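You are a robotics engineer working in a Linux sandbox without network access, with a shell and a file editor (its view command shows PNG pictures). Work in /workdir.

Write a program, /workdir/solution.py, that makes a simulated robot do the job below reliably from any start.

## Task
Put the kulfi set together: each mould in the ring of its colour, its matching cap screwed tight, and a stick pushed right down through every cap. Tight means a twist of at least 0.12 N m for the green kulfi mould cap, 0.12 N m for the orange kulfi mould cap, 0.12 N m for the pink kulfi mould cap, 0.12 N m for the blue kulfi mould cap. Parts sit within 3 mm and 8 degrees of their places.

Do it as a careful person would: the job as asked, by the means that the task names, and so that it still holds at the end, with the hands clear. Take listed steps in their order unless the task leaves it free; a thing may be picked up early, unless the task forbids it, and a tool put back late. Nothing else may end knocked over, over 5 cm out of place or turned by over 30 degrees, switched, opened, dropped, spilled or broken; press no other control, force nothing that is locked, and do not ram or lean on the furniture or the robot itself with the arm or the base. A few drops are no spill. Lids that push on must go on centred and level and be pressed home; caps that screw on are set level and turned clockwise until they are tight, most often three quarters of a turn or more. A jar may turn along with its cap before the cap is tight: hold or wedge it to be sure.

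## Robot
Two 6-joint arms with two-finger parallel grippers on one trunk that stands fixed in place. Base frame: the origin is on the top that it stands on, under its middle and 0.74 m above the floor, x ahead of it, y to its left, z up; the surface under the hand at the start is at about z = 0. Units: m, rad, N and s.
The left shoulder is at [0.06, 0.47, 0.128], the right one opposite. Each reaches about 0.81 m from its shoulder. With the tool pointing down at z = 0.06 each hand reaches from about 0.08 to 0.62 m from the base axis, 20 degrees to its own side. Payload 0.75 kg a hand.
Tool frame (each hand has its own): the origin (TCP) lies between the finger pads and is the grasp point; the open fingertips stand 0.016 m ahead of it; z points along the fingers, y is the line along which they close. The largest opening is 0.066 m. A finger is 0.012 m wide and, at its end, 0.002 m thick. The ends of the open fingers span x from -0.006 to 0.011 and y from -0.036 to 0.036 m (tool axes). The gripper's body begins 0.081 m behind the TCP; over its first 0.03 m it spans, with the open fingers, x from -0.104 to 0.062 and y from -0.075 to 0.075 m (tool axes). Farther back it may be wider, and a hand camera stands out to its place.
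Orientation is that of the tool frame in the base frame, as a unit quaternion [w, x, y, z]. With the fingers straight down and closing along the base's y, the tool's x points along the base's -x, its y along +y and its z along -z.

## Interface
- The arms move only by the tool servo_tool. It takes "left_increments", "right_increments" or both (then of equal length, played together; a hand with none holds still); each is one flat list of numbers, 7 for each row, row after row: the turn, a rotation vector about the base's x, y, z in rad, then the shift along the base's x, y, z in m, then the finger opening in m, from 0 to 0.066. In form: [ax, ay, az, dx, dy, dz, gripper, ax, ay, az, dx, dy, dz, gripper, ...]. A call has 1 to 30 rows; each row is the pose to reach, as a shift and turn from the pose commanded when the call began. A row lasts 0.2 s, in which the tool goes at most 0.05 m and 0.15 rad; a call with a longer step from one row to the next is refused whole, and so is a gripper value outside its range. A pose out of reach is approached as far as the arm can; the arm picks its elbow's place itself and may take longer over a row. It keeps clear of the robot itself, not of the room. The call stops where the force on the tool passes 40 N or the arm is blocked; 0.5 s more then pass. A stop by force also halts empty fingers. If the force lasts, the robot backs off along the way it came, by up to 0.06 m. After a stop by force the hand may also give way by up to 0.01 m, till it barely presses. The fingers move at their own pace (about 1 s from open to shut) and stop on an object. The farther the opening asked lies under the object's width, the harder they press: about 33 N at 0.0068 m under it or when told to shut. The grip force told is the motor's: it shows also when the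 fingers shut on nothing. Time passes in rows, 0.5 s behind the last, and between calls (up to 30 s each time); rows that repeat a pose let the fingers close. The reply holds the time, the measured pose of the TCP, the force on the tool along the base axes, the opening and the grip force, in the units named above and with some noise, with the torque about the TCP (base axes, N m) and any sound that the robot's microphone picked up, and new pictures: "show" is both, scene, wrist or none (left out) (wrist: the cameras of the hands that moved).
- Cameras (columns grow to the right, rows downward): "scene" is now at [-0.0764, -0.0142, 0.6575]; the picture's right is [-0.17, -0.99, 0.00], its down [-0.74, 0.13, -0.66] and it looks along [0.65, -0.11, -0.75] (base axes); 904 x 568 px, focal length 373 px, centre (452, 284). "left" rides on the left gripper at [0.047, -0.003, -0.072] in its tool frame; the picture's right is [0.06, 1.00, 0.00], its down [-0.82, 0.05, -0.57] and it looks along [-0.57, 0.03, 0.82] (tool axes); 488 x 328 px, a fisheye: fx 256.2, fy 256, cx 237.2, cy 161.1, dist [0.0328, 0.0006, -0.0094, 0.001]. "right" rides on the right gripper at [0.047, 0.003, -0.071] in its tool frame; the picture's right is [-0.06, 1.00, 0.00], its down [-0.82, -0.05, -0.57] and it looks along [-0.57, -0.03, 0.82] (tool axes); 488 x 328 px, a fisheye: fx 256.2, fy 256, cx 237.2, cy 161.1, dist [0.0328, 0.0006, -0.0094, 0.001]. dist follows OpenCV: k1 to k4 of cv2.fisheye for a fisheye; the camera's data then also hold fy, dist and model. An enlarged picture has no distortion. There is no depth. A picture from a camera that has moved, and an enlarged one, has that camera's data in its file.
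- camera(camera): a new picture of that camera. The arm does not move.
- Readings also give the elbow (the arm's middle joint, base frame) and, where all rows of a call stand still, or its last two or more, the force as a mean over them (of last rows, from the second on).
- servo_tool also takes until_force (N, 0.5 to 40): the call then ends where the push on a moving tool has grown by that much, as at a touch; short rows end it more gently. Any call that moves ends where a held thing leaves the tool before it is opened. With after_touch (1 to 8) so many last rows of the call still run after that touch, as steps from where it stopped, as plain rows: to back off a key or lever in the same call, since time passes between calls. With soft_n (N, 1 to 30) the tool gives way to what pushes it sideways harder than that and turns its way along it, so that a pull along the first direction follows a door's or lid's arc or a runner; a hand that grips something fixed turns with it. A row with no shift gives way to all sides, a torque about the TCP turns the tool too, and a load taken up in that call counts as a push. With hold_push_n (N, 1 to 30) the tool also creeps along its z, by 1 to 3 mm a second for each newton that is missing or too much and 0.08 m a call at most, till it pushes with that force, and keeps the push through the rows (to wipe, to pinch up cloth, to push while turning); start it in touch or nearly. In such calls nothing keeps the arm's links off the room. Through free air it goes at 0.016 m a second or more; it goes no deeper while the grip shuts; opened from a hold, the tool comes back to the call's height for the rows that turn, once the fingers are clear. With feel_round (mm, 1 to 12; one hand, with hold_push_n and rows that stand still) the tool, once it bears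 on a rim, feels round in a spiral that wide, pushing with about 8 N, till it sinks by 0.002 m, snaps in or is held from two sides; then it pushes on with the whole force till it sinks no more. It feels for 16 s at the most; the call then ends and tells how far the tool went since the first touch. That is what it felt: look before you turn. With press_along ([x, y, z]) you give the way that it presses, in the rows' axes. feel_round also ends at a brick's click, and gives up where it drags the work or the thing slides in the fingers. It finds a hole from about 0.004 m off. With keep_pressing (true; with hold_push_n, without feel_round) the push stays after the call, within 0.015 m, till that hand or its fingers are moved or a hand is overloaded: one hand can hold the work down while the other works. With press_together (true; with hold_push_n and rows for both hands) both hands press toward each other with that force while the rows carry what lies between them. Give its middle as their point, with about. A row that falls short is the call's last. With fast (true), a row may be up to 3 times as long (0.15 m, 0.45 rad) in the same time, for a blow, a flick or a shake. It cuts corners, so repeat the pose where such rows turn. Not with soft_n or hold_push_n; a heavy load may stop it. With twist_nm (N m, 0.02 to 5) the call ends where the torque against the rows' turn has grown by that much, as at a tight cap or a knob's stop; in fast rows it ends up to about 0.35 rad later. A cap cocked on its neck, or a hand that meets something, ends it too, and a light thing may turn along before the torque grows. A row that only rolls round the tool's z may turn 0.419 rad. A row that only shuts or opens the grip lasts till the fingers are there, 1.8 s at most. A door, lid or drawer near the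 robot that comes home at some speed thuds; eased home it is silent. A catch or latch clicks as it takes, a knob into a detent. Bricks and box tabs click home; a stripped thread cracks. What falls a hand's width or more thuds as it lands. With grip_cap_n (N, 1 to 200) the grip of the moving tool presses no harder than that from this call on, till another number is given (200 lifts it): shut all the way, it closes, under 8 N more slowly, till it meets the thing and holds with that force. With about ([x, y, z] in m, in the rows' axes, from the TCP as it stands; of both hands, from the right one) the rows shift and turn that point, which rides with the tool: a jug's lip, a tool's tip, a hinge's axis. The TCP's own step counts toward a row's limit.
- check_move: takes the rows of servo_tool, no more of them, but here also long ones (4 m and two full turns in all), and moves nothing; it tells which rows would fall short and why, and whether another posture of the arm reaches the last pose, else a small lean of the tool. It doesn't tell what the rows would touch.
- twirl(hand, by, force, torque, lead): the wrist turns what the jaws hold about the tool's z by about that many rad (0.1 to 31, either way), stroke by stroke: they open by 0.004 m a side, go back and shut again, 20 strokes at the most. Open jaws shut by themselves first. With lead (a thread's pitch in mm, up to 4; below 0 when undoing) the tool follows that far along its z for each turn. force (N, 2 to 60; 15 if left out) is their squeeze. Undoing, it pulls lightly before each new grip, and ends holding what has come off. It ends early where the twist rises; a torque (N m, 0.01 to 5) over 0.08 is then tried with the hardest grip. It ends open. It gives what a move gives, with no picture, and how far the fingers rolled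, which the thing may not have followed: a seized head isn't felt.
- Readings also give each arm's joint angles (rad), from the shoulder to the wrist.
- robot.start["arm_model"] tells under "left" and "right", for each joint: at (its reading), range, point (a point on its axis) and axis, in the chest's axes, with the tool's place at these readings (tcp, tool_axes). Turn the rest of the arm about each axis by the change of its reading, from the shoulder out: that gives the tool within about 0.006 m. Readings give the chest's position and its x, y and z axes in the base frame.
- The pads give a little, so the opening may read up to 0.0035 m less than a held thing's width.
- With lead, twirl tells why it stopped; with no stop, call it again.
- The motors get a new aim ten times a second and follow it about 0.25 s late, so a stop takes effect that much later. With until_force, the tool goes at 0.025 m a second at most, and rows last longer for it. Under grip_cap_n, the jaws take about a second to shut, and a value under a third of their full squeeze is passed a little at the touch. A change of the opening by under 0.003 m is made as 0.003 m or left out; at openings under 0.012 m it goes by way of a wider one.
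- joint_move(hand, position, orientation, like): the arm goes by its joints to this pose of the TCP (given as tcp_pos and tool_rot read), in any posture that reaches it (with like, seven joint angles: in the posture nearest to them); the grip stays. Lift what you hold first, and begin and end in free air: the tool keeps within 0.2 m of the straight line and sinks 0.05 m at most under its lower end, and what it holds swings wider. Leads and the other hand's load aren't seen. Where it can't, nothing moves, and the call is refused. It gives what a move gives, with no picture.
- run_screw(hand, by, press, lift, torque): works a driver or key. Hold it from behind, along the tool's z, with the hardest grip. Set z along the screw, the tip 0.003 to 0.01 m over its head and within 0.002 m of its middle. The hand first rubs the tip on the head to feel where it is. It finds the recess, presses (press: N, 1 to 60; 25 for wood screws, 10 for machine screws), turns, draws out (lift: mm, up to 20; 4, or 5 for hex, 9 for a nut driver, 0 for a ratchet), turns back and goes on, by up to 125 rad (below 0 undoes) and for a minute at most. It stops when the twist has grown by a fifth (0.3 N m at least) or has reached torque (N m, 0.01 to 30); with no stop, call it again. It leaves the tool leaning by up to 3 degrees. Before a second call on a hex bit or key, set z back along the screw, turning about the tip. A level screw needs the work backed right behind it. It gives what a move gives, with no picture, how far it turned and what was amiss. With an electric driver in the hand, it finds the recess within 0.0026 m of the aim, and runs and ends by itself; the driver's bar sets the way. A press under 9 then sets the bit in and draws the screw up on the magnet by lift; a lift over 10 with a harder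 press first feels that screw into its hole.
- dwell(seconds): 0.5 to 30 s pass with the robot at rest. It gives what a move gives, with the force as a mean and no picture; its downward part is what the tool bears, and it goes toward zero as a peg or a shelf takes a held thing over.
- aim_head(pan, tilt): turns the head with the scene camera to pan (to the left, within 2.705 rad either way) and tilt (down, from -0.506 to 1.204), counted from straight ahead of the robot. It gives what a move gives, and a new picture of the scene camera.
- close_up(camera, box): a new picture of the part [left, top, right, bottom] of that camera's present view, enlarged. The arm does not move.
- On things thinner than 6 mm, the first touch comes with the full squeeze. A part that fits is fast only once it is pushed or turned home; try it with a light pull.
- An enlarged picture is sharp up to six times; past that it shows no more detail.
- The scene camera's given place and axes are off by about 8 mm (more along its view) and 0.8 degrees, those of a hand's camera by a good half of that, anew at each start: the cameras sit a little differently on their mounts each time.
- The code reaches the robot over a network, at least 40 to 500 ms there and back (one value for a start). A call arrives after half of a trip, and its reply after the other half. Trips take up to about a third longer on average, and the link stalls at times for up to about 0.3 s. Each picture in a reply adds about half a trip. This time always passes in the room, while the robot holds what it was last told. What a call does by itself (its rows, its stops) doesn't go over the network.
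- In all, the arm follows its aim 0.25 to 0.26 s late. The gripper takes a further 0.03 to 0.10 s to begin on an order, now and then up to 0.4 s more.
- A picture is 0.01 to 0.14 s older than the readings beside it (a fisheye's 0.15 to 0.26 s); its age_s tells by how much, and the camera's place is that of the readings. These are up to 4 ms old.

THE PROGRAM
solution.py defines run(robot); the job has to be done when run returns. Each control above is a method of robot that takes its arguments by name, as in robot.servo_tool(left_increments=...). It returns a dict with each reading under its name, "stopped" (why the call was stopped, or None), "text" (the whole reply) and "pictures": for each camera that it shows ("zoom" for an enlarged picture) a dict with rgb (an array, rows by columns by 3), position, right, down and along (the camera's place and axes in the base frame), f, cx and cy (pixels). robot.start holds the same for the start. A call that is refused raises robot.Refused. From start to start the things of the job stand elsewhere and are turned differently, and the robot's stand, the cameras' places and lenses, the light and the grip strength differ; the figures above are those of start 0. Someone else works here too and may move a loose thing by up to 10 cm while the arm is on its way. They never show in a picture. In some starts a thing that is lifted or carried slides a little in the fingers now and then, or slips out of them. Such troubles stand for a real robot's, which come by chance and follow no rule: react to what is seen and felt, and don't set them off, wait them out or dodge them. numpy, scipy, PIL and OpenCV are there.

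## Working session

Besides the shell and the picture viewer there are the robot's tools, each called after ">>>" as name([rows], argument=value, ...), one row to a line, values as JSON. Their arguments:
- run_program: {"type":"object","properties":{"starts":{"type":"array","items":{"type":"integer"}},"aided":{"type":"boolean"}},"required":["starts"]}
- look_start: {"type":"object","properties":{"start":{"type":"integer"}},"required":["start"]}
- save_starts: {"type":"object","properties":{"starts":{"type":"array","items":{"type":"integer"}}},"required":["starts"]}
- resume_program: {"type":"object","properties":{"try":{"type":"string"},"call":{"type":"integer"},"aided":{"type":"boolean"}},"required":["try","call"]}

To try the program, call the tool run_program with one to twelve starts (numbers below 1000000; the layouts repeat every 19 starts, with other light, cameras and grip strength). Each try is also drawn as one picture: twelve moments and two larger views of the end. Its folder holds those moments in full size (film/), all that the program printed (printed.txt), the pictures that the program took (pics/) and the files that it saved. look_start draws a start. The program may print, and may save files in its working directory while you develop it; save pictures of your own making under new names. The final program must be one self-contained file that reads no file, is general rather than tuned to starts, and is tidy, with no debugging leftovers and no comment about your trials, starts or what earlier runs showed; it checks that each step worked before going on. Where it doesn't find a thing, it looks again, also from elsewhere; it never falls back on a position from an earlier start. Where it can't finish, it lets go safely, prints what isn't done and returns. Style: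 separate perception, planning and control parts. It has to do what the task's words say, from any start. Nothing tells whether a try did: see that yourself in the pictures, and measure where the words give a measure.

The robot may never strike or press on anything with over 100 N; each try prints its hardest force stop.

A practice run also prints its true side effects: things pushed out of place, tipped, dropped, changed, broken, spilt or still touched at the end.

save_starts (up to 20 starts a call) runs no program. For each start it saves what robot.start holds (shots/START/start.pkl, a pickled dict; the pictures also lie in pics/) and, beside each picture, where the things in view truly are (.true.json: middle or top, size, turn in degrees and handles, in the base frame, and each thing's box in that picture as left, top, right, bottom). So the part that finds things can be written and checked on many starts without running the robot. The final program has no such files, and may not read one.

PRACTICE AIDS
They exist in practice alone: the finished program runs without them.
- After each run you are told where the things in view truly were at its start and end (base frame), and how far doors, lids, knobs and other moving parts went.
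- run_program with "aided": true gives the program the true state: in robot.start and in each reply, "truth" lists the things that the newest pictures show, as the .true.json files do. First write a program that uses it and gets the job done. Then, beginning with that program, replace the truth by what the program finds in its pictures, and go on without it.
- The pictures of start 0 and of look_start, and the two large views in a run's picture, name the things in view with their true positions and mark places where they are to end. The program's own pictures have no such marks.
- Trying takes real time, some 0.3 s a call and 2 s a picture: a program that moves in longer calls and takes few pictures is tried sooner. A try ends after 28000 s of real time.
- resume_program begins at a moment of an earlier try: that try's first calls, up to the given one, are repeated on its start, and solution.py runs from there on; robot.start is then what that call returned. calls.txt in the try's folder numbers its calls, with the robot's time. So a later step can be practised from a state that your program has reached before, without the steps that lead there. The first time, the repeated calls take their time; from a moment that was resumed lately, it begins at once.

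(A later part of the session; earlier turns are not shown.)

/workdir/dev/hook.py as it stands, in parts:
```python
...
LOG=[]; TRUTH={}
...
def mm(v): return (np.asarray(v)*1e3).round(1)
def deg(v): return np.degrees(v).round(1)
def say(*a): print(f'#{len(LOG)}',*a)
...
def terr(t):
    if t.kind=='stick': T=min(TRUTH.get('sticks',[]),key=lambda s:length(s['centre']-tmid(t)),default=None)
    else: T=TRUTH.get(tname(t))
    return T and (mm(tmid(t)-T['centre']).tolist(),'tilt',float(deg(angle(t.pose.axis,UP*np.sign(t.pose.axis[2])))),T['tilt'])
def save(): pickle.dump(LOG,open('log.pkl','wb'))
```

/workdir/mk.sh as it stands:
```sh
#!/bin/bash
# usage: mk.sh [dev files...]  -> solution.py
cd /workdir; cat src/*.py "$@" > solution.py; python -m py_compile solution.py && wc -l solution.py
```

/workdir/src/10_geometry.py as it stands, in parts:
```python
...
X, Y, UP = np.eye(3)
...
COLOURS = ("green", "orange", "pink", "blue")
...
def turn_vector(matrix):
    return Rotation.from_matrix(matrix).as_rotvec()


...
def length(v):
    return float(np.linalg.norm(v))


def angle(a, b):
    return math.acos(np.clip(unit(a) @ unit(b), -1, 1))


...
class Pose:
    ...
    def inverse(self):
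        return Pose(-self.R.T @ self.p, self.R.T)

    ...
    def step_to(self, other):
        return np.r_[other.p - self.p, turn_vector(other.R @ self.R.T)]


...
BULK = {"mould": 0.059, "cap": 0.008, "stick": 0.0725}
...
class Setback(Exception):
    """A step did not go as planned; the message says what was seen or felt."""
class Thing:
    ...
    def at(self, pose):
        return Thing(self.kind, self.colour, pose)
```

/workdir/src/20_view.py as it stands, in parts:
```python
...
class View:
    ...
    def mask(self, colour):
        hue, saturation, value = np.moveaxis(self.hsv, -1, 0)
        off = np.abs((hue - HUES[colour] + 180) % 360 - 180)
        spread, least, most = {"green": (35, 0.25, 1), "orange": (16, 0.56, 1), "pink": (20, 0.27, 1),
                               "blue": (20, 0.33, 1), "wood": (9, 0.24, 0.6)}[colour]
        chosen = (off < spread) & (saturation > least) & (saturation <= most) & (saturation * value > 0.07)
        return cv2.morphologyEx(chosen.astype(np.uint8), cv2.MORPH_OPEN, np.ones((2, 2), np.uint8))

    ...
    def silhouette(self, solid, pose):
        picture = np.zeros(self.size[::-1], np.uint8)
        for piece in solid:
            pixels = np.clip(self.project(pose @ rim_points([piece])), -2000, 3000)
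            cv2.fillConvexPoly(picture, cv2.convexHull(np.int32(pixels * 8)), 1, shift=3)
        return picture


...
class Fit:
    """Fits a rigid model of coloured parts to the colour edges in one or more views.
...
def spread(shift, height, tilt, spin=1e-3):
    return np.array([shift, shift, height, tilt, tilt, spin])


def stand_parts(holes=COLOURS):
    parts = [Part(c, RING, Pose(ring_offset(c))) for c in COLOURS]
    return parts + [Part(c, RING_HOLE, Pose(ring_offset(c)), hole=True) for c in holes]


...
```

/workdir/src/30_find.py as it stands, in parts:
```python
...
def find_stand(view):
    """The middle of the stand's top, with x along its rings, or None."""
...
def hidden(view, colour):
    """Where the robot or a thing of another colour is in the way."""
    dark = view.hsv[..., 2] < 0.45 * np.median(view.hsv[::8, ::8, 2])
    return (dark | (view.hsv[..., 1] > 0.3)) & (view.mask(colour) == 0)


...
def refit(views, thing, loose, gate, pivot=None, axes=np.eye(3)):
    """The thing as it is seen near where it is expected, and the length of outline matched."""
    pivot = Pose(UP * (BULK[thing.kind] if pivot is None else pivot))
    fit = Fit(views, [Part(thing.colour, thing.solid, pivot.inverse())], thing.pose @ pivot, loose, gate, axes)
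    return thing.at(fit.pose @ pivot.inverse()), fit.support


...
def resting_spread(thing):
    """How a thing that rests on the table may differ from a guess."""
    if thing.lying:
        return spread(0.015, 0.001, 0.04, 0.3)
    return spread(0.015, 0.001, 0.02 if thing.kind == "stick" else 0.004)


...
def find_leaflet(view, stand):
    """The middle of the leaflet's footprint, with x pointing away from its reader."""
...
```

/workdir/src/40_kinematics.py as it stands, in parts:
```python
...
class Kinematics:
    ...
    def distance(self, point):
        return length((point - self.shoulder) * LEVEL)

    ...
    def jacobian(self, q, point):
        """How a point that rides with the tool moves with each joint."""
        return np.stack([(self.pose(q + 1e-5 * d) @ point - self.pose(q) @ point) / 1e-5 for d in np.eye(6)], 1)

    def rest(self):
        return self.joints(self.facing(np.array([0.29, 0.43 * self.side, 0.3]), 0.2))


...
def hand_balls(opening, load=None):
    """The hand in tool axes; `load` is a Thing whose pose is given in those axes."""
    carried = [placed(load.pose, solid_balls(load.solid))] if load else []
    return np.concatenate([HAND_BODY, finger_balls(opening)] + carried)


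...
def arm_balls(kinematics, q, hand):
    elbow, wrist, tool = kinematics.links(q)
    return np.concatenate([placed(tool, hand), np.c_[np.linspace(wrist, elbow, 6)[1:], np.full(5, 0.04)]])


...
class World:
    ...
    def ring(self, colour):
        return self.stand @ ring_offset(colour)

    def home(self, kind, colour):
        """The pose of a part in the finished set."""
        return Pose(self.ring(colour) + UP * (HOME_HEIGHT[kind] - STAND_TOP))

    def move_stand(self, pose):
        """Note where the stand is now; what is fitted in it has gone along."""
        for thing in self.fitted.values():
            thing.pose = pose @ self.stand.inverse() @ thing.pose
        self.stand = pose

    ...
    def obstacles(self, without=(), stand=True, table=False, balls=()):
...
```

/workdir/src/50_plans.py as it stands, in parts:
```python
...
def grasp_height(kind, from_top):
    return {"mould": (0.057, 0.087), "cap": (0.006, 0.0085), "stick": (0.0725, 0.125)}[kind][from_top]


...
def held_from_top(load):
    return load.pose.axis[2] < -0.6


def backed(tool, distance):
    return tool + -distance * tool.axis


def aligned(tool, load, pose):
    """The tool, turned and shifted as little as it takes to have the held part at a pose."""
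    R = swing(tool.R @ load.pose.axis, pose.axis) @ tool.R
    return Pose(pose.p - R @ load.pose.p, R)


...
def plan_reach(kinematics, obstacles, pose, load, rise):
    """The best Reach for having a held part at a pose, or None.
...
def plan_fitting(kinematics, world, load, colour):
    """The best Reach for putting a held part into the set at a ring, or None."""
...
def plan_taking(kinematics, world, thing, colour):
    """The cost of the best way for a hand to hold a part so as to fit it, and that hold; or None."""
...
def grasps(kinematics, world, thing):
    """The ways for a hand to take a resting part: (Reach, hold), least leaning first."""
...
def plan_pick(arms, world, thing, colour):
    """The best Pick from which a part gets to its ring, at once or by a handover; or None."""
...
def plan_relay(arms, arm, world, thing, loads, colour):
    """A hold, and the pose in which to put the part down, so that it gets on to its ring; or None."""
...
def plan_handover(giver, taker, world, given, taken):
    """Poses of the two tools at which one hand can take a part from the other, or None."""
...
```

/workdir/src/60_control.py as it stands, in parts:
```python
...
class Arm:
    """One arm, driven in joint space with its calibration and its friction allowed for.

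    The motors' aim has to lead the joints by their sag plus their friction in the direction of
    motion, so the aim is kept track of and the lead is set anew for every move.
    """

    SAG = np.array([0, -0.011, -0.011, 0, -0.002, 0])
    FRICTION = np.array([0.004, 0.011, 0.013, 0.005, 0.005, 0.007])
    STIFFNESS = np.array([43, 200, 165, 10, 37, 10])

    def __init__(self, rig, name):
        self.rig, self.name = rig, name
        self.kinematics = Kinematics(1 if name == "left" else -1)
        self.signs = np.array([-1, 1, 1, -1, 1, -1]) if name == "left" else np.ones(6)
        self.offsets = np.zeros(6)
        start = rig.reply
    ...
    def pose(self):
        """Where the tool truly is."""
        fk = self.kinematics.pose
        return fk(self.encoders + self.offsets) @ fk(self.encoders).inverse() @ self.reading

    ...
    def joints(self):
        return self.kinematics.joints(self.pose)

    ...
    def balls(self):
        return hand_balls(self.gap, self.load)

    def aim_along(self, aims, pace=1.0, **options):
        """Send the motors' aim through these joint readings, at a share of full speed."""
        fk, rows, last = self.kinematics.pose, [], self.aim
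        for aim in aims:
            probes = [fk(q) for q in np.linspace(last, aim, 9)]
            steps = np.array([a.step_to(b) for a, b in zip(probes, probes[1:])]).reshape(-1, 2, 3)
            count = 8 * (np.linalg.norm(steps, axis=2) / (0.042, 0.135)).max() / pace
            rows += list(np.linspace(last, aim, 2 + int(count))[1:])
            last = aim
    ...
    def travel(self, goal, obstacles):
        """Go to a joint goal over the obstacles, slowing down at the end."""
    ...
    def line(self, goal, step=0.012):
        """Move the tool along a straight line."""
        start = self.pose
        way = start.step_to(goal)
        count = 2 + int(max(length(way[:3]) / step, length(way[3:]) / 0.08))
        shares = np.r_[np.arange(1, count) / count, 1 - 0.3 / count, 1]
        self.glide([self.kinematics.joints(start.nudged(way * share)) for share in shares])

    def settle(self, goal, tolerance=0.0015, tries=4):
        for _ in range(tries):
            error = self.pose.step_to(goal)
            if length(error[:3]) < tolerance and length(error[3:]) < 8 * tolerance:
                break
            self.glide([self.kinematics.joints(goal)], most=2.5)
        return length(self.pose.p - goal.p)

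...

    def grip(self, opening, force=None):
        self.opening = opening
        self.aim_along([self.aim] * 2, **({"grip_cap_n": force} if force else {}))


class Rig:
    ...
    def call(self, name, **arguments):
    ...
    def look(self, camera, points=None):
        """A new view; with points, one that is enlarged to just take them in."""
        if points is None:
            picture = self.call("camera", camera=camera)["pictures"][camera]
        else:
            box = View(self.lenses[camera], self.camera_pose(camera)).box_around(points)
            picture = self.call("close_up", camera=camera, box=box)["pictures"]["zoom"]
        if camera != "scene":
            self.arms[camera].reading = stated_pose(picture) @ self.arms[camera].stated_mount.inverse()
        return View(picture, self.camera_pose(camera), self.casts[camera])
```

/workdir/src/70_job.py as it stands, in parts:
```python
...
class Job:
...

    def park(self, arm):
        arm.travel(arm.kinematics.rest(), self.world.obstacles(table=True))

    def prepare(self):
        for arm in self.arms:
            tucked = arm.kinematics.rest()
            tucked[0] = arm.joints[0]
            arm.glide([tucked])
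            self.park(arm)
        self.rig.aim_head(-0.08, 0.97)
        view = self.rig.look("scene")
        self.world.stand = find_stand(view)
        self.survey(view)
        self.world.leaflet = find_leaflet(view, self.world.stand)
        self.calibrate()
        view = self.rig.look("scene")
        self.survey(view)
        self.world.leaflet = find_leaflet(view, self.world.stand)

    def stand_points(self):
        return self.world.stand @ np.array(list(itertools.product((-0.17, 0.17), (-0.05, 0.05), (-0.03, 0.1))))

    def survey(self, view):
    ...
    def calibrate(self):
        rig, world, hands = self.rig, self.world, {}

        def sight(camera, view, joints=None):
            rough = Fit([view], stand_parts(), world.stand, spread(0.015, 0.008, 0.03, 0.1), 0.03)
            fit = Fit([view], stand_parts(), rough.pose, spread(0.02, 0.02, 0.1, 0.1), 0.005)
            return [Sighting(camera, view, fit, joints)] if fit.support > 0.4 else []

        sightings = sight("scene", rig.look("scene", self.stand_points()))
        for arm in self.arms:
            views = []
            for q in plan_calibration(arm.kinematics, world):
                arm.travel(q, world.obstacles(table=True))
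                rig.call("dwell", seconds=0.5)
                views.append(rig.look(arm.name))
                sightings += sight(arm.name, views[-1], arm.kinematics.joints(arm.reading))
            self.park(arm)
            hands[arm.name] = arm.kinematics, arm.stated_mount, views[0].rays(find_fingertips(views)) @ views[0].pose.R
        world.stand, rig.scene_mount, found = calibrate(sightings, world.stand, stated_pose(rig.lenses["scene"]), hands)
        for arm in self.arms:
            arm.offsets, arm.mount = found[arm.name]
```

```bash
cd /workdir; python - <<'E'
p='src/60_control.py'; s=open(p).read()
s=s.replace("FRICTION = np.array([0.004, 0.011, 0.013, 0.005, 0.005, 0.007])","FRICTION = np.array([0.004, 0.011, 0.013, 0.004, 0.0035, 0.006])")
s=s.replace('''        return hand_balls(self.gap, self.load)
''','''        return hand_balls(self.gap, self.load)

    @property
    def carried(self):
        """The held part where it is in the room."""
        return self.load.at(self.pose @ self.load.pose)

    def grips(self, thing):
        return self.opening == 0 and abs(self.gap - HANDLING[thing.kind].width) < min(0.006, 0.7 * HANDLING[thing.kind].width)
''')
s=s.replace('''        if points is None:
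            picture''','''        if camera != "scene":
            self.call("dwell", seconds=0.5)
        if points is None:
            picture''')
s=s.replace('''    def grip(self, opening, force=None):
        self.opening = opening
        self.aim_along([self.aim] * 2, **({"grip_cap_n": force} if force else {}))
''','''    def bearing(self, force):
        """The aim at which the tool, where it stands, presses down with this force."""
        lever = self.kinematics.jacobian(self.joints, np.zeros(3))[2]
        lead = self.SAG + self.FRICTION * [0, 1, 0, 0, 0, 0] * np.sign(force) - force * lever / self.STIFFNESS
        return self.joints - self.offsets + lead

    def grip(self, opening, force=None):
        if opening != self.opening or force:
            self.opening = opening
            self.aim_along([self.aim] * 2, **({"grip_cap_n": force} if force else {}))
''')
open(p,'w').write(s)
p='src/70_job.py'; s=open(p).read()
s=s.replace('''                rig.call("dwell", seconds=0.5)\n''','')
s=s.replace('''        self.world.stand = find_stand(view)
        self.survey(view)
        self.world.leaflet = find_leaflet(view, self.world.stand)
        self.calibrate()
        view = self.rig.look("scene")
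        self.survey(view)
        self.world.leaflet = find_leaflet(view, self.world.stand)
''','''        self.world.stand = find_stand(view)
        self.survey(view)
        self.world.leaflet = find_leaflet(view, self.world.stand)
        self.calibrate()
        self.survey(self.rig.look("scene"))
''')
s=s.replace('''    def park(self, arm):
        arm.travel(arm.kinematics.rest(), self.world.obstacles(table=True))
''','''    def travel(self, arm, joints):
        other = self.rig.other(arm)
        arm.travel(joints, self.world.obstacles(table=True, balls=arm_balls(other.kinematics, other.joints, other.balls)))

    def move(self, arm, tool):
        self.travel(arm, arm.kinematics.joints(tool))

    def park(self, arm):
        if np.abs(arm.joints - arm.kinematics.rest()).max() > 0.15:
            self.travel(arm, arm.kinematics.rest())
''')
s=s.replace("arm.travel(q, world.obstacles(table=True))","self.travel(arm, q)")
s+='''
    # ---- looking ----

    def check_stand(self, view):
        """Refit the stand in a view."""
        world = self.world
        parts = stand_parts([colour for colour in COLOURS if ("mould", colour) not in world.fitted])
        fit = Fit([view], parts, world.stand, spread(0.01, 0.001, 0.002, 0.05), 0.008)
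        if fit.support < 0.15:
            raise Setback("the stand is not where it was")
        world.move_stand(fit.pose)

    def check_load(self, arm, view=None):
        """Measure how the held part sits in the hand."""
        view, load = view or self.rig.look(arm.name), arm.load
        pivot = (load.pose.inverse() @ (UP * 0.005))[2]
        loose = np.array([0.003, 0.001, 0.004, 0.015, 0.08, 0.015])
        seen = arm.grips(load) and confirm([view], arm.carried, loose, 0.008, pivot, arm.pose.R)
        if not seen:
            raise Setback(f"the {load} is not in the hand as it was")
        load.pose = arm.pose.inverse() @ seen

    # ---- handling ----

    def grasp(self, arm, thing, tool, loose):
        """Close in on a part along the tool's axis, correcting by sight, and grip it."""
        handling = HANDLING[thing.kind]
        arm.grip(handling.opening)
        self.move(arm, backed(tool, handling.standoff))
        for still_to_go in (0.45 * handling.standoff, 0):
            seen = confirm([self.rig.look(arm.name)], thing, loose, 0.012)
            if not seen:
                raise Setback(f"the {thing} is not where it was")
            tool, thing.pose = seen @ thing.pose.inverse() @ tool, seen
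            arm.line(backed(tool, still_to_go))
        arm.settle(tool, 0.002)
        load = thing.at(arm.pose.inverse() @ thing.pose)
        arm.grip(0, 18)
        if not arm.grips(thing):
            raise Setback(f"the fingers missed the {thing}")
        arm.load = load
        load.pose.p[1] -= (load.pose @ (UP * BULK[load.kind]))[1]

    def release(self, arm):
        """Let go and back off; returns the part where it was let go."""
        thing = arm.carried
        arm.grip(HANDLING[thing.kind].opening)
        arm.load = None
        arm.line(backed(arm.pose, HANDLING[thing.kind].standoff))
        return thing

    def pick(self, arm, thing, tool):
        self.park(self.rig.other(arm))
        self.grasp(arm, thing, tool, resting_spread(thing))
        self.world.loose.remove(thing)
        arm.line(arm.pose + UP * LIFT)
        self.check_load(arm)

    def put_down(self, arm, rest):
        reach = plan_reach(arm.kinematics, self.world.obstacles(), rest, arm.load, LIFT)
        if not reach:
            raise Setback(f"no way to put the {arm.load} down")
        self.move(arm, reach.tool + UP * LIFT)
        self.check_load(arm)
        tool = aligned(reach.tool, arm.load, rest)
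        arm.line(tool)
        arm.settle(tool, 0.002)
        thing = self.release(arm).at(rest)
        self.world.loose.append(thing)
        return thing

    def hand_over(self, giver, taken):
        taker = self.rig.other(giver)
        tools = plan_handover(giver.kinematics, taker.kinematics, self.world, giver.load, taken)
        if not tools:
            raise Setback(f"no way to hand the {taken} over")
        self.move(giver, tools[0])
        self.check_load(giver)
        thing = giver.carried
        self.grasp(taker, thing, aligned(tools[1], taken, thing.pose), spread(0.004, 0.004, 0.02, 0.02))
        self.release(giver)
        self.check_load(taker)
        self.park(giver)
        return taker

    def fetch(self, kind, colour):
        """Get a part into a hand that can fit it at the ring of this colour; returns the arm."""
        world = self.world
        things = [thing for thing in world.loose if thing.kind == kind and thing.colour in (colour, "wood")]
        if not things:
            raise Setback(f"no {kind} for the {colour} ring is in sight")
        picks = [(plan_pick(self.arms, world, thing, colour), thing) for thing in things]
        pick, thing = min(picks, key=lambda entry: entry[0].cost if entry[0] else np.inf)
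        if not pick:
            thing = self.relay(thing, colour)
            pick = plan_pick(self.arms, world, thing, colour)
        self.pick(pick.arm, thing, pick.tool)
        if held_from_top(pick.load):
            return pick.arm
        return self.hand_over(pick.arm, plan_taking(self.rig.other(pick.arm).kinematics, world, thing, colour)[1])

    def relay(self, thing, colour):
        """Move a part across the table to where it can get on to its ring."""
        for arm in sorted(self.arms, key=lambda arm: arm.kinematics.distance(thing.middle)):
            ways = sorted(grasps(arm.kinematics, self.world, thing), key=lambda way: way[0].cost)
            plan = ways and plan_relay(self.arms, arm, self.world, thing, [load for _, load in ways], colour)
            if plan:
                self.pick(arm, thing, next(reach.tool for reach, load in ways if load is plan[0]))
                return self.put_down(arm, plan[1])
        raise Setback(f"no way to get the {thing} to its ring")

    # ---- the steps of the job ----

    def seat_mould(self, colour):
        world, entry = self.world, HANDLING["mould"].entry
        arm = self.fetch("mould", colour)
        reach = plan_fitting(arm.kinematics, world, arm.load, colour)
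        if not reach:
            raise Setback(f"no way to seat the {arm.load}")
        self.move(arm, reach.tool + UP * entry)
        view = self.rig.look(arm.name)
        self.check_load(arm, view)
        self.check_stand(view)
        tool = aligned(reach.tool, arm.load, world.home("mould", colour))
        arm.line(tool + UP * (entry - 0.005))
        arm.line(tool + UP * 0.015)
        arm.settle(tool + UP * 0.012)
        arm.line(tool + UP * 0.001)
        if length(arm.pose.p - tool.p) > 0.007:
            raise Setback(f"the {arm.load} does not go down into its ring")
        world.fitted["mould", colour] = self.release(arm).at(world.home("mould", colour))
'''
open(p,'w').write(s)
E
cat >> dev/hook.py <<'E'

# checkpoints for resume_program
class _P(pickle.Pickler):
    def persistent_id(self,o):
        if isinstance(o,type) and globals().get(o.__name__) is o: return o.__name__
        if o is ROBOT[0]: return 'ROBOT'
class _U(pickle.Unpickler):
    def persistent_load(self,n): return ROBOT[0] if n=='ROBOT' else globals()[n]
ROBOT=[None]
def checkpoint(j,name):
    ROBOT[0]=j.rig.robot; j.rig.reply=None; j.ncalls=len(LOG)
    _P(open(f'ck_{name}.pkl','wb')).dump((j,TRUTH)); say('checkpoint',name)
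def restore(robot,path):
    ROBOT[0]=robot; j,T=_U(open(path,'rb')).load(); TRUTH.update(T); LOG.extend([None]*j.ncalls); return j
def lead_est(a):
    K=a.kinematics; q=K.joints(a.reading); P=K.pose(q)
    J=np.stack([P.step_to(K.pose(q+1e-5*d))/1e-5 for d in np.eye(6)],1)
    return a.SAG-J.T@np.r_[a.force,a.torque]/a.STIFFNESS
def lead(a): return a.aim-a.kinematics.joints(a.reading)
def _wrap(cls,name,after):
    f=getattr(cls,name)
    def g(self,*a,**k):
        r=f(self,*a,**k); after(self,r,*a,**k); return r
    setattr(cls,name,g)
def lean_of(load): a=load.pose.axis; return round(math.degrees(math.atan2(-a[0],-a[2])),1),round(math.degrees(a[1]),1)
def padpt(load): return mm(load.pose@(UP*grasp_height(load.kind,held_from_top(load))))
_confirm=confirm
def confirm(views,thing,loose,gate,pivot=None,axes=np.eye(3)):
    r=_confirm(views,thing,loose,gate,pivot,axes)
    seen,sup=refit(views,thing,loose,gate,pivot,axes); v=views[0]; sil=v.silhouette(seen.solid,seen.pose)>0
    sh=np.count_nonzero(sil&(v.mask(thing.colour)>0))/max(1,np.count_nonzero(sil&~hidden(v,thing.colour)))
    say('  see',thing,'OK' if r else 'NO','moved',mm(seen.middle-thing.middle),'turn',deg(angle(seen.pose.axis,thing.pose.axis)),'sup %.2f share %.2f'%(sup,sh),'err',terr(seen) if TRUTH else '')
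    return r
_wrap(Job,'check_load',lambda j,r,a,*x:say('  in hand',a.name,a.load,'pad',padpt(a.load),'lean',lean_of(a.load),'gap',a.gap))
_wrap(Job,'grasp',lambda j,r,a,*x:say('grasped',a.name,a.load,'pad',padpt(a.load),'lean',lean_of(a.load),'gap',a.gap,'q',a.joints.round(2),'lead',mm(lead(a)),'est',mm(lead_est(a))))
_wrap(Job,'release',lambda j,r,a:say('released',a.name,r,mm(r.middle),'lead',mm(lead(a)),'est',mm(lead_est(a))))
_wrap(Job,'check_stand',lambda j,r,*a:say('  stand',mm(j.world.stand.p),deg(turn_vector(j.world.stand.R)),TRUTH and (TRUTH['kulfi stand']['centre'],TRUTH['kulfi stand']['yaw'])))
E
sed -i 's/^def tmid.*/def tmid(t): return t.pose@(UP*{"mould":0.051,"cap":0.0102,"stick":0.0725}[t.kind])/' dev/hook.py
cat > dev/e9.py <<'E'
def run(robot):
    j=Job(robot); j.prepare(); checkpoint(j,'prep')
    try:
        for c in COLOURS:
            j.seat_mould(c); say('SEATED',c)
        for a in j.arms: j.park(a)
        j.rig.look('scene',j.stand_points()); j.rig.call('dwell',seconds=0.5)
        for c in COLOURS: say(c,terr(j.world.fitted['mould',c]))
        checkpoint(j,'moulds')
    except Setback as e: say('SETBACK',e)
    save()
E
./mk.sh dev/hook.py dev/e9.py
```

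```text
1479 solution.py
```

>>> run_program(starts=[7], aided=true)

```text
start 7: the program crashed; ended at 109 s after 50 calls; force stops 0; side effects: kulfi green is still touched; picture: runs/015_start7/film.png
truly, at the start (base frame, m): kulfi stand middle [0.349, -0.055, 0.034], turned -91.0 degrees; green kulfi mould middle [0.428, -0.276, 0.051], turned -106.0 degrees; kulfi stick middle [0.216, -0.045, 0.079], turned -84.0 degrees; orange kulfi mould middle [0.461, 0.208, 0.051], turned -76.0 degrees; kulfi stick middle [0.22, -0.081, 0.079], turned -84.0 degrees; pink kulfi mould middle [0.428, 0.334, 0.051], turned -90.0 degrees; kulfi stick middle [0.223, -0.117, 0.079], turned -84.0 degrees; blue kulfi mould middle [0.543, -0.329, 0.051], turned -52.0 degrees; kulfi stick middle [0.227, -0.152, 0.079], turned -84.0 degrees; green kulfi mould cap middle [0.373, 0.206, 0.01], turned 4.0 degrees; orange kulfi mould cap middle [0.305, -0.401, 0.01], turned 157.0 degrees; pink kulfi mould cap middle [0.2, -0.266, 0.01], turned 55.0 degrees; blue kulfi mould cap middle [0.251, 0.343, 0.01], turned 7.0 degrees; stick block middle [0.219, -0.097, 0.018], turned -84.0 degrees; leaflet middle [0.599, -0.051, 0.133], turned -88.0 degrees
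truly, at the end (base frame, m): kulfi stand middle [0.349, -0.055, 0.034], turned -91.0 degrees; green kulfi mould middle [0.428, -0.276, 0.051], turned -106.0 degrees; kulfi stick middle [0.216, -0.045, 0.079], turned -84.0 degrees; orange kulfi mould middle [0.461, 0.208, 0.051], turned -76.0 degrees; kulfi stick middle [0.22, -0.081, 0.079], turned -84.0 degrees; pink kulfi mould middle [0.428, 0.334, 0.051], turned -90.0 degrees; kulfi stick middle [0.223, -0.117, 0.079], turned -84.0 degrees; blue kulfi mould middle [0.543, -0.329, 0.051], turned -52.0 degrees; kulfi stick middle [0.227, -0.152, 0.079], turned -84.0 degrees; green kulfi mould cap middle [0.373, 0.206, 0.01], turned 4.0 degrees; orange kulfi mould cap middle [0.305, -0.401, 0.01], turned 157.0 degrees; pink kulfi mould cap middle [0.2, -0.266, 0.01], turned 55.0 degrees; blue kulfi mould cap middle [0.251, 0.343, 0.01], turned 7.0 degrees; stick block middle [0.219, -0.097, 0.018], turned -84.0 degrees; leaflet middle [0.599, -0.051, 0.133], turned -88.0 degrees
#42 checkpoint prep
#45   see green mould OK moved [0.1 1.  1.2] turn 0.8 sup 0.16 share 0.99 err ([7.7, 4.6, -0.5], 'tilt', 1.1, 180)
#48   see green mould OK moved [-0.5 -0.4  0.3] turn 0.0 sup 0.20 share 0.99 err ([7.3, 4.3, -0.1], 'tilt', 1.2, 180)
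Traceback (most recent call last):
  File "solution.py", line 1473, in run
    j.seat_mould(c); say('SEATED',c)
    ~~~~~~~~~~~~^^^
  File "solution.py", line 1390, in seat_mould
    arm = self.fetch("mould", colour)
  File "solution.py", line 1371, in fetch
    self.pick(pick.arm, thing, pick.tool)
    ~~~~~~~~~^^^^^^^^^^^^^^^^^^^^^^^^^^^^
  File "solution.py", line 1328, in pick
    self.grasp(arm, thing, tool, resting_spread(thing))
    ~~~~~~~~~~^^^^^^^^^^^^^^^^^^^^^^^^^^^^^^^^^^^^^^^^^
  File "solution.py", line 1454, in g
    r=f(self,*a,**k); after(self,r,*a,**k); return r
                      ~~~~~^^^^^^^^^^^^^^^
  File "solution.py", line 1466, in <lambda>
    _wrap(Job,'grasp',lambda j,r,a,*x:say('grasped',a.name,a.load,'pad',padpt(a.load),'lean',lean_of(a.load),'gap',a.gap,'q',a.joints.round(2),'lead',mm(lead(a)),'est',mm(lead_est(a))))
                                                                        ~~~~~^^^^^^^^
  File "solution.py", line 1457, in padpt
    def padpt(load): return mm(load.pose@(UP*grasp_height(load.kind,held_from_top(load))))
                                             ~~~~~~~~~~~~^^^^^^^^^^^^^^^^^^^^^^^^^^^^^^^
  File "solution.py", line 823, in grasp_height
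    return {"mould": (0.057, 0.087), "cap": (0.006, 0.0085), "stick": (0.0725, 0.125)}[kind][from_top]
           ~~~~~~~~~~~~~~~~~~~~~~~~~~~~~~~~~~~~~~~~~~~~~~~~~~~~~~~~~~~~~~~~~~~~~~~~~~~~~~~~~^^^^^^^^^^
TypeError: tuple indices must be integers or slices, not numpy.bool
```

```bash
cd /workdir; python - <<'E'
p='src/50_plans.py'; s=open(p).read()
s=s.replace('''    return {"mould": (0.057, 0.087), "cap": (0.006, 0.0085), "stick": (0.0725, 0.125)}[kind][from_top]''','''    otherwise, at_top = {"mould": (0.057, 0.087), "cap": (0.006, 0.0085), "stick": (0.0725, 0.125)}[kind]
    return at_top if from_top else otherwise''')
open(p,'w').write(s)
E
sed -n '1,3p;38,50p' runs/015_start7/calls.txt | cut -c1-150; ls runs/015_start7
sed -i "s|j=Job(robot); j.prepare(); checkpoint(j,'prep')|j=restore(robot,'/workdir/runs/015_start7/ck_prep.pkl')|" dev/e9.py; ./mk.sh dev/hook.py dev/e9.py
```

```text
1 1.9 s servo_tool
2 4.1 s servo_tool
3 5.0 s joint_move
38 84.9 s servo_tool
39 86.1 s dwell
40 86.4 s camera
41 91.4 s servo_tool
42 92.4 s camera
43 99.7 s servo_tool
44 100.9 s dwell
45 101.1 s camera
46 103.5 s servo_tool
47 104.8 s dwell
48 105.0 s camera
49 107.3 s servo_tool
50 109.2 s servo_tool
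calls.txt
ck_prep.pkl
film
film.png
pics
printed.txt
solution.py
1480 solution.py
```

>>> resume_program(try="015_start7", call=42, aided=true)

```text
start 7: the program ran to its end; ended at 437 s after 181 calls; force stops 0; side effects: none; picture: runs/016_start7/film.png
truly, at the start (base frame, m): kulfi stand middle [0.349, -0.055, 0.034], turned -91.0 degrees; green kulfi mould middle [0.428, -0.276, 0.051], turned -106.0 degrees; kulfi stick middle [0.216, -0.045, 0.079], turned -84.0 degrees; orange kulfi mould middle [0.461, 0.208, 0.051], turned -76.0 degrees; kulfi stick middle [0.22, -0.081, 0.079], turned -84.0 degrees; pink kulfi mould middle [0.428, 0.334, 0.051], turned -90.0 degrees; kulfi stick middle [0.223, -0.117, 0.079], turned -84.0 degrees; blue kulfi mould middle [0.543, -0.329, 0.051], turned -52.0 degrees; kulfi stick middle [0.227, -0.152, 0.079], turned -84.0 degrees; green kulfi mould cap middle [0.373, 0.206, 0.01], turned 4.0 degrees; orange kulfi mould cap middle [0.305, -0.401, 0.01], turned 157.0 degrees; pink kulfi mould cap middle [0.2, -0.266, 0.01], turned 55.0 degrees; blue kulfi mould cap middle [0.251, 0.343, 0.01], turned 7.0 degrees; stick block middle [0.219, -0.097, 0.018], turned -84.0 degrees; leaflet middle [0.599, -0.051, 0.133], turned -88.0 degrees
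truly, at the end (base frame, m): kulfi stand middle [0.349, -0.055, 0.034], turned -91.0 degrees; green kulfi mould middle [0.349, 0.066, 0.061], turned -55.0 degrees; kulfi stick middle [0.216, -0.045, 0.079], turned -84.0 degrees; orange kulfi mould middle [0.348, -0.016, 0.061], turned -36.0 degrees; kulfi stick middle [0.22, -0.081, 0.079], turned -84.0 degrees; pink kulfi mould middle [0.347, -0.094, 0.061], turned 39.0 degrees; kulfi stick middle [0.223, -0.117, 0.079], turned -84.0 degrees; blue kulfi mould middle [0.346, -0.175, 0.061], turned 101.0 degrees; kulfi stick middle [0.227, -0.152, 0.079], turned -84.0 degrees; green kulfi mould cap middle [0.373, 0.206, 0.01], turned 4.0 degrees; orange kulfi mould cap middle [0.305, -0.401, 0.01], turned 157.0 degrees; pink kulfi mould cap middle [0.2, -0.266, 0.01], turned 55.0 degrees; blue kulfi mould cap middle [0.251, 0.343, 0.01], turned 7.0 degrees; stick block middle [0.219, -0.097, 0.018], turned -84.0 degrees
 5.5, -4.6], 'tilt', 0.5, 179)
#174   in hand right blue mould pad [ 2.7 -0.5 -4.5] lean (171.1, 0.6) gap 0.0431
#180 released right blue mould [139.3  40.9  42. ] lead [  3.   -3.7 -32.3   2.    7.2  -2.2] est [ 14.4 -16.6 -24.8   5.5 -56.    4. ]
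#184   see blue mould OK moved [-1.4 -3.3 -1.3] turn 0.7 sup 0.15 share 1.00 err ([5.5, 1.8, -5.3], 'tilt', 0.7, 179)
#187   see blue mould OK moved [-0.6  0.1 -0. ] turn 0.2 sup 0.20 share 1.00 err ([5.0, 1.9, -5.3], 'tilt', 0.9, 179)
#191 grasped left blue mould pad [ 2.9  0.  -1.1] lean (179.8, -0.2) gap 0.0418 q [-1.4   0.41  1.63  0.01  1.08  0.  ] lead [ -0.3 -25.9 -13.1   0.    1.4   2.9] est [-16.6  -6.   -1.  -32.5  16.6  -1.1]
#194   see blue mould OK moved [ 1.4 -0.6 -2.1] turn 0.9 sup 0.18 share 1.00 err ([6.4, 0.1, -2.7], 'tilt', 0.2, 180)
#194   in hand left blue mould pad [2.  1.3 1. ] lean (-179.3, -0.3) gap 0.0418
#198   see blue mould OK moved [-0.2 -0.4  0.4] turn 0.7 sup 0.16 share 0.99 err ([4.9, 0.1, -0.8], 'tilt', 71.3, 71)
#198   in hand left blue mould pad [2.4 1.3 1.5] lean (-180.0, -0.1) gap 0.0418
#201   see blue mould OK moved [ 1.6  6.7 -3. ] turn 1.9 sup 0.14 share 1.00 err ([6.8, 6.8, -2.9], 'tilt', 70.8, 71)
#204   see blue mould OK moved [-0.4 -0.6 -0.5] turn 0.5 sup 0.15 share 1.00 err ([6.3, 6.2, -2.4], 'tilt', 70.5, 71)
#206 grasped right blue mould pad [ 3.2 -0.1  0.7] lean (0.3, -0.2) gap 0.0442 q [ 0.96 -0.12  1.83  1.18  0.6  -0.02] lead [  2.3  -4.8 -18.5   4.3   2.8  -1.9] est [  3.5  -9.6 -14.3  15.6 -10.5   0.2]
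#208 released left blue mould [243.1   0.9 314.5] lead [  3.2 -20.5  -1.1  -1.9   1.6  -6.5] est [-12.4 -17.4  -9.7  30.5  20.1  -2.5]
#210   see blue mould OK moved [ 0.2 -0.5 -0.1] turn 1.1 sup 0.12 share 1.00 err ([6.6, 6.0, -2.6], 'tilt', 70.0, 71)
#210   in hand right blue mould pad [ 2.5 -0.2  0.3] lean (1.3, 0.1) gap 0.0431
#214   see blue mould OK moved [-0.9 -0.1  0.5] turn 1.2 sup 0.14 share 0.99 err ([5.6, 6.0, -1.2], 'tilt', 0.7, 1)
#214   in hand right blue mould pad [ 2.8 -0.1 -0.2] lean (2.0, -0.8) gap 0.0431
#214   stand [355.2 -49.2  68.2] [  0.6  -0.9 -90.5] ([0.349, -0.055, 0.034], -91.0)
#220 released right blue mould [ 353.  -169.3   68.3] lead [ -3.1 -24.4 -20.5   0.2   3.7   2.5] est [  0.5 -16.8 -17.1  -1.7  -3.5  -2.8]
#220 SEATED blue
#223 green ([7.2, 4.7, -0.2], 'tilt', 0.3, 0)
#223 orange ([7.6, 6.8, 0.1], 'tilt', 0.2, 0)
#223 pink ([7.9, 4.8, 0.4], 'tilt', 0.1, 0)
#223 blue ([8.3, 5.8, 0.7], 'tilt', 0.0, 0)
#223 checkpoint moulds
```

```bash
cd /workdir; cut -c1-210 runs/016_start7/printed.txt | head -75; ls runs/016_start7; tail -2 runs/016_start7/calls.txt
```

```text
#45   see green mould OK moved [-0.1  0.8  1.4] turn 0.8 sup 0.16 share 0.99 err ([7.5, 4.4, -0.3], 'tilt', 1.1, 180)
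#48   see green mould OK moved [-0.3 -0.   0.1] turn 0.1 sup 0.20 share 0.99 err ([7.2, 4.4, -0.2], 'tilt', 1.2, 180)
#50 grasped right green mould pad [ 2.4 -0.  -1.2] lean (-179.7, 0.1) gap 0.0436 q [ 0.49  0.36  1.72 -0.02  1.05  0.77] lead [ 2.5 -5.3 -7.9  0.3  4.4 -2.5] est [ 7.6 -4.9 -7.8 12.8 -4.2 -6.3]
#53   see green mould OK moved [ 1.7 -0.8  0.6] turn 0.8 sup 0.18 share 1.00 err ([8.4, 4.8, -1.1], 'tilt', 0.2, 180)
#53   in hand right green mould pad [ 0.5 -0.3 -1.7] lean (-178.9, 0.1) gap 0.0436
#56   see green mould OK moved [ 0.   0.5 -0.1] turn 0.2 sup 0.14 share 1.00 err ([7.0, 7.5, -3.0], 'tilt', 69.8, 110)
#56   in hand right green mould pad [ 0.5 -0.3 -1.2] lean (-179.1, 0.0) gap 0.0436
#59   see green mould OK moved [-2.4 -7.9  1.2] turn 2.0 sup 0.12 share 0.91 err ([4.7, -0.4, -2.0], 'tilt', 71.5, 110)
#62   see green mould OK moved [0.3 0.1 0.6] turn 1.2 sup 0.13 share 0.93 err ([6.0, -0.3, -1.3], 'tilt', 70.4, 110)
#66 grasped left green mould pad [ 3.7 -0.  -0.3] lean (0.0, -0.1) gap 0.0422 q [-0.99  0.06  2.16 -2.55  1.13 -0.23] lead [  4.  -25.3  -2.6  -2.9   2.4   3.1] est [ -3.2 -17.7  -6.5  24.   16.2   6.2]
#68 released right green mould [239.1  -1.1 320.6] lead [-10.9 -13.1  -4.5   8.8   5.1  -4. ] est [  0.5 -12.2  -4.8 -20.3  14.3   5.6]
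#70   see green mould OK moved [-0.8 -0.1 -0.8] turn 1.5 sup 0.12 share 0.96 err ([5.1, 1.9, -0.6], 'tilt', 68.9, 110)
#70   in hand left green mould pad [ 2.5  1.2 -0.4] lean (1.4, 0.4) gap 0.0409
#74   see green mould OK moved [ 0.2 -0.6 -0.2] turn 0.7 sup 0.13 share 0.98 err ([5.2, 4.6, -2.1], 'tilt', 0.3, 2)
#74   in hand left green mould pad [ 2.2  1.  -0.2] lean (0.8, 0.6) gap 0.0409
#74   stand [354.6 -49.5  68. ] [  0.8  -0.6 -90.8] ([0.349, -0.055, 0.034], -91.0)
#79 released left green mould [355.3  69.7  68. ] lead [  2.  -12.8 -22.   -2.8   4.9  -1.5] est [ -9.8 -16.7 -23.7 -14.1 -38.5  -1. ]
#79 SEATED green
#82   see orange mould OK moved [-5.3  1.3 -0.4] turn 0.7 sup 0.14 share 1.00 err ([3.6, 6.9, -1.8], 'tilt', 0.9, 180)
#85   see orange mould OK moved [-0.7  0.  -0.2] turn 0.0 sup 0.20 share 1.00 err ([2.9, 6.9, -2.0], 'tilt', 0.9, 180)
#90 grasped left orange mould pad [ 2.5 -0.   0.8] lean (180.0, 0.0) gap 0.0418 q [-0.57  0.51  1.45 -0.    1.16  0.78] lead [ -2.7 -28.9  -4.4  -2.6   1.8   1.3] est [ 1.  -8.7 -1.   3.7 26.8  5. ]
#93   see orange mould OK moved [ 2.  -2.7 -1.4] turn 0.7 sup 0.16 share 1.00 err ([3.5, 5.7, -3.7], 'tilt', 0.3, 180)
#93   in hand left orange mould pad [-0.6  1.4  2.3] lean (-179.4, 0.0) gap 0.0418
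#97   see orange mould OK moved [-0.1  0.8 -0.4] turn 0.5 sup 0.14 share 0.98 err ([4.3, 0.7, -1.5], 'tilt', 70.2, 71)
#97   in hand left orange mould pad [-0.7  1.4  1.4] lean (-178.9, -0.2) gap 0.0418
#100   see orange mould OK moved [ 2.1  5.1 -1.5] turn 1.8 sup 0.14 share 1.00 err ([7.7, 5.9, -2.0], 'tilt', 70.5, 71)
#103   see orange mould OK moved [-0.4 -0.3 -0.1] turn 0.2 sup 0.15 share 1.00 err ([7.3, 5.6, -2.1], 'tilt', 70.6, 71)
#105 grasped right orange mould pad [ 3.6  0.1 -0.5] lean (10.1, 0.2) gap 0.0449 q [ 1.07 -0.17  1.9   0.97  0.34  0.45] lead [  5.7  -8.3 -13.3  12.8  -7.8 -10.5] est [  2.4  -7.3 -16.7   7.6 -14.8  -4. ]
#107 released left orange mould [241.    0.6 314.5] lead [  4.9 -21.8  -1.7  -0.7   2.4  -5.5] est [ -7.5 -18.7 -11.1  18.3  22.2  -1.6]
#109   see orange mould OK moved [ 1.2 -0.4 -0.1] turn 1.4 sup 0.13 share 1.00 err ([6.7, 6.0, -2.0], 'tilt', 70.5, 71)
#109   in hand right orange mould pad [ 1.7 -0.2 -0.4] lean (11.5, -0.0) gap 0.0431
#113   see orange mould OK moved [ 1.   1.  -0.3] turn 2.5 sup 0.12 share 1.00 err ([7.7, 8.9, -2.4], 'tilt', 2.2, 0)
#113   in hand right orange mould pad [ 1.6 -0.3 -0.1] lean (9.0, 0.4) gap 0.0431
#113   stand [355.5 -48.2  68.4] [  0.8  -0.8 -90.4] ([0.349, -0.055, 0.034], -91.0)
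#118 released right orange mould [356.2  -8.5  70.2] lead [  1.7 -39.1  -3.1   4.  -13.2   1.7] est [  0.7 -17.2 -16.8   3.1  -8.8   4.4]
#118 SEATED orange
#122   see pink mould OK moved [-6.4  1.9 -0.5] turn 0.7 sup 0.16 share 1.00 err ([1.3, 7.2, -1.1], 'tilt', 0.9, 180)
#125   see pink mould OK moved [-0.4 -0.4 -0.5] turn 0.2 sup 0.20 share 1.00 err ([0.8, 6.8, -1.7], 'tilt', 1.1, 180)
#127 grasped left pink mould pad [ 2.8  0.  -1. ] lean (179.9, -0.0) gap 0.0418 q [-0.34  0.26  1.87  0.01  0.99  0.02] lead [-2.7 -4.7 -6.7 -0.7  0.7  0.8] est [-8.5 -5.3 -5.5 -0.3  2.7  5.2]
#130   see pink mould OK moved [ 3.2  0.2 -0.3] turn 0.8 sup 0.17 share 1.00 err ([2.6, 6.2, -3.3], 'tilt', 0.3, 180)
#130   in hand left pink mould pad [-0.1  1.4 -0.6] lean (-179.4, -0.2) gap 0.0418
#133   see pink mould OK moved [-0.1 -0.4  0.2] turn 0.4 sup 0.17 share 0.98 err ([5.5, 0.0, -0.9], 'tilt', 71.1, 71)
#133   in hand left pink mould pad [ 0.   1.4 -0.1] lean (-179.8, -0.1) gap 0.0418
#136   see pink mould OK moved [ 1.2  6.2 -3. ] turn 1.8 sup 0.14 share 1.00 err ([7.0, 6.2, -2.9], 'tilt', 70.9, 71)
#139   see pink mould OK moved [-0.8 -0.3 -0.4] turn 0.5 sup 0.16 share 1.00 err ([6.2, 5.8, -2.3], 'tilt', 70.7, 71)
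#142 grasped right pink mould pad [ 2.7 -0.2 -0.4] lean (-0.1, -0.4) gap 0.0438 q [ 0.97 -0.13  1.84  1.17  0.6  -0.02] lead [  7.  -21.  -16.1   5.8  -8.9   0.8] est [  9.3 -11.3 -11.   -5.1   0.6  -9.7]
#144 released left pink mould [239.9  -1.4 314.6] lead [  8.5 -16.   -1.6   4.2   9.4  -5.4] est [-14.  -16.2  -9.9  26.8  16.9  -8.2]
#146   see pink mould OK moved [ 0.4  0.3 -0.1] turn 1.2 sup 0.12 share 0.99 err ([6.0, 5.3, -2.2], 'tilt', 70.4, 71)
#146   in hand right pink mould pad [ 1.7 -0.1 -0.1] lean (1.0, 0.0) gap 0.0433
#150   see pink mould OK moved [-0.3  0.   0.2] turn 0.4 sup 0.14 share 0.99 err ([5.9, 6.9, -1.6], 'tilt', 0.1, 1)
#150   in hand right pink mould pad [ 1.9 -0.  -0.3] lean (1.1, -0.4) gap 0.0433
#150   stand [355.5 -48.5  68.4] [  0.6  -0.8 -90.5] ([0.349, -0.055, 0.034], -91.0)
#159 released right pink mould [354.3 -87.9  68.2] lead [ -0.1 -28.2 -23.3  -2.    6.9   2.7] est [ 10.7 -15.2 -12.5  18.9   6.3   7.4]
#159 SEATED pink
#162   see blue mould OK moved [-0.2  1.6  3.4] turn 0.0 sup 0.14 share 1.00 err ([7.7, 4.3, 2.0], 'tilt', 0.2, 180)
#165   see blue mould OK moved [-0.3 -0.1 -0.8] turn 1.0 sup 0.18 share 1.00 err ([7.3, 4.3, 1.2], 'tilt', 1.2, 180)
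#167 grasped right blue mould pad [ 2.6 -0.  -1.3] lean (170.1, 0.2) gap 0.0431 q [0.22 0.64 1.26 0.17 1.26 1.48] lead [  4.7 -11.   -5.5  -4.2  -2.8   0.3] est [  4.8  -8.  -11.5  13.2 -11.2   1.8]
#170   see blue mould OK moved [-0.3 -0.4  3. ] turn 1.0 sup 0.17 share 1.00 err ([7.7, 3.9, -0.4], 'tilt', 0.3, 180)
#170   in hand right blue mould pad [ 2.7 -0.5 -4.2] lean (171.0, 0.7) gap 0.0431
#174   see blue mould OK moved [-0.   0.   0.2] turn 0.1 sup 0.17 share 1.00 err ([4.8, 5.5, -4.6], 'tilt', 0.5, 179)
#174   in hand right blue mould pad [ 2.7 -0.5 -4.5] lean (171.1, 0.6) gap 0.0431
#180 released right blue mould [139.3  40.9  42. ] lead [  3.   -3.7 -32.3   2.    7.2  -2.2] est [ 14.4 -16.6 -24.8   5.5 -56.    4. ]
#184   see blue mould OK moved [-1.4 -3.3 -1.3] turn 0.7 sup 0.15 share 1.00 err ([5.5, 1.8, -5.3], 'tilt', 0.7, 179)
#187   see blue mould OK moved [-0.6  0.1 -0. ] turn 0.2 sup 0.20 share 1.00 err ([5.0, 1.9, -5.3], 'tilt', 0.9, 179)
#191 grasped left blue mould pad [ 2.9  0.  -1.1] lean (179.8, -0.2) gap 0.0418 q [-1.4   0.41  1.63  0.01  1.08  0.  ] lead [ -0.3 -25.9 -13.1   0.    1.4   2.9] est [-16.6  -6.   -1.  -32.5  16.6  -1.1]
#194   see blue mould OK moved [ 1.4 -0.6 -2.1] turn 0.9 sup 0.18 share 1.00 err ([6.4, 0.1, -2.7], 'tilt', 0.2, 180)
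#194   in hand left blue mould pad [2.  1.3 1. ] lean (-179.3, -0.3) gap 0.0418
#198   see blue mould OK moved [-0.2 -0.4  0.4] turn 0.7 sup 0.16 share 0.99 err ([4.9, 0.1, -0.8], 'tilt', 71.3, 71)
#198   in hand left blue mould pad [2.4 1.3 1.5] lean (-180.0, -0.1) gap 0.0418
#201   see blue mould OK moved [ 1.6  6.7 -3. ] turn 1.9 sup 0.14 share 1.00 err ([6.8, 6.8, -2.9], 'tilt', 70.8, 71)
#204   see blue mould OK moved [-0.4 -0.6 -0.5] turn 0.5 sup 0.15 share 1.00 err ([6.3, 6.2, -2.4], 'tilt', 70.5, 71)
#206 grasped right blue mould pad [ 3.2 -0.1  0.7] lean (0.3, -0.2) gap 0.0442 q [ 0.96 -0.12  1.83  1.18  0.6  -0.02] lead [  2.3  -4.8 -18.5   4.3   2.8  -1.9] est [  3.5  -9.6 -14.3  15.6 -10.5   0.2]
#208 released left blue mould [243.1   0.9 314.5] lead [  3.2 -20.5  -1.1  -1.9   1.6  -6.5] est [-12.4 -17.4  -9.7  30.5  20.1  -2.5]
#210   see blue mould OK moved [ 0.2 -0.5 -0.1] turn 1.1 sup 0.12 share 1.00 err ([6.6, 6.0, -2.6], 'tilt', 70.0, 71)
#210   in hand right blue mould pad [ 2.5 -0.2  0.3] lean (1.3, 0.1) gap 0.0431
calls.txt
ck_moulds.pkl
film
film.png
log.pkl
pics
printed.txt
solution.py
222 435.9 s close_up
223 437.2 s dwell
```

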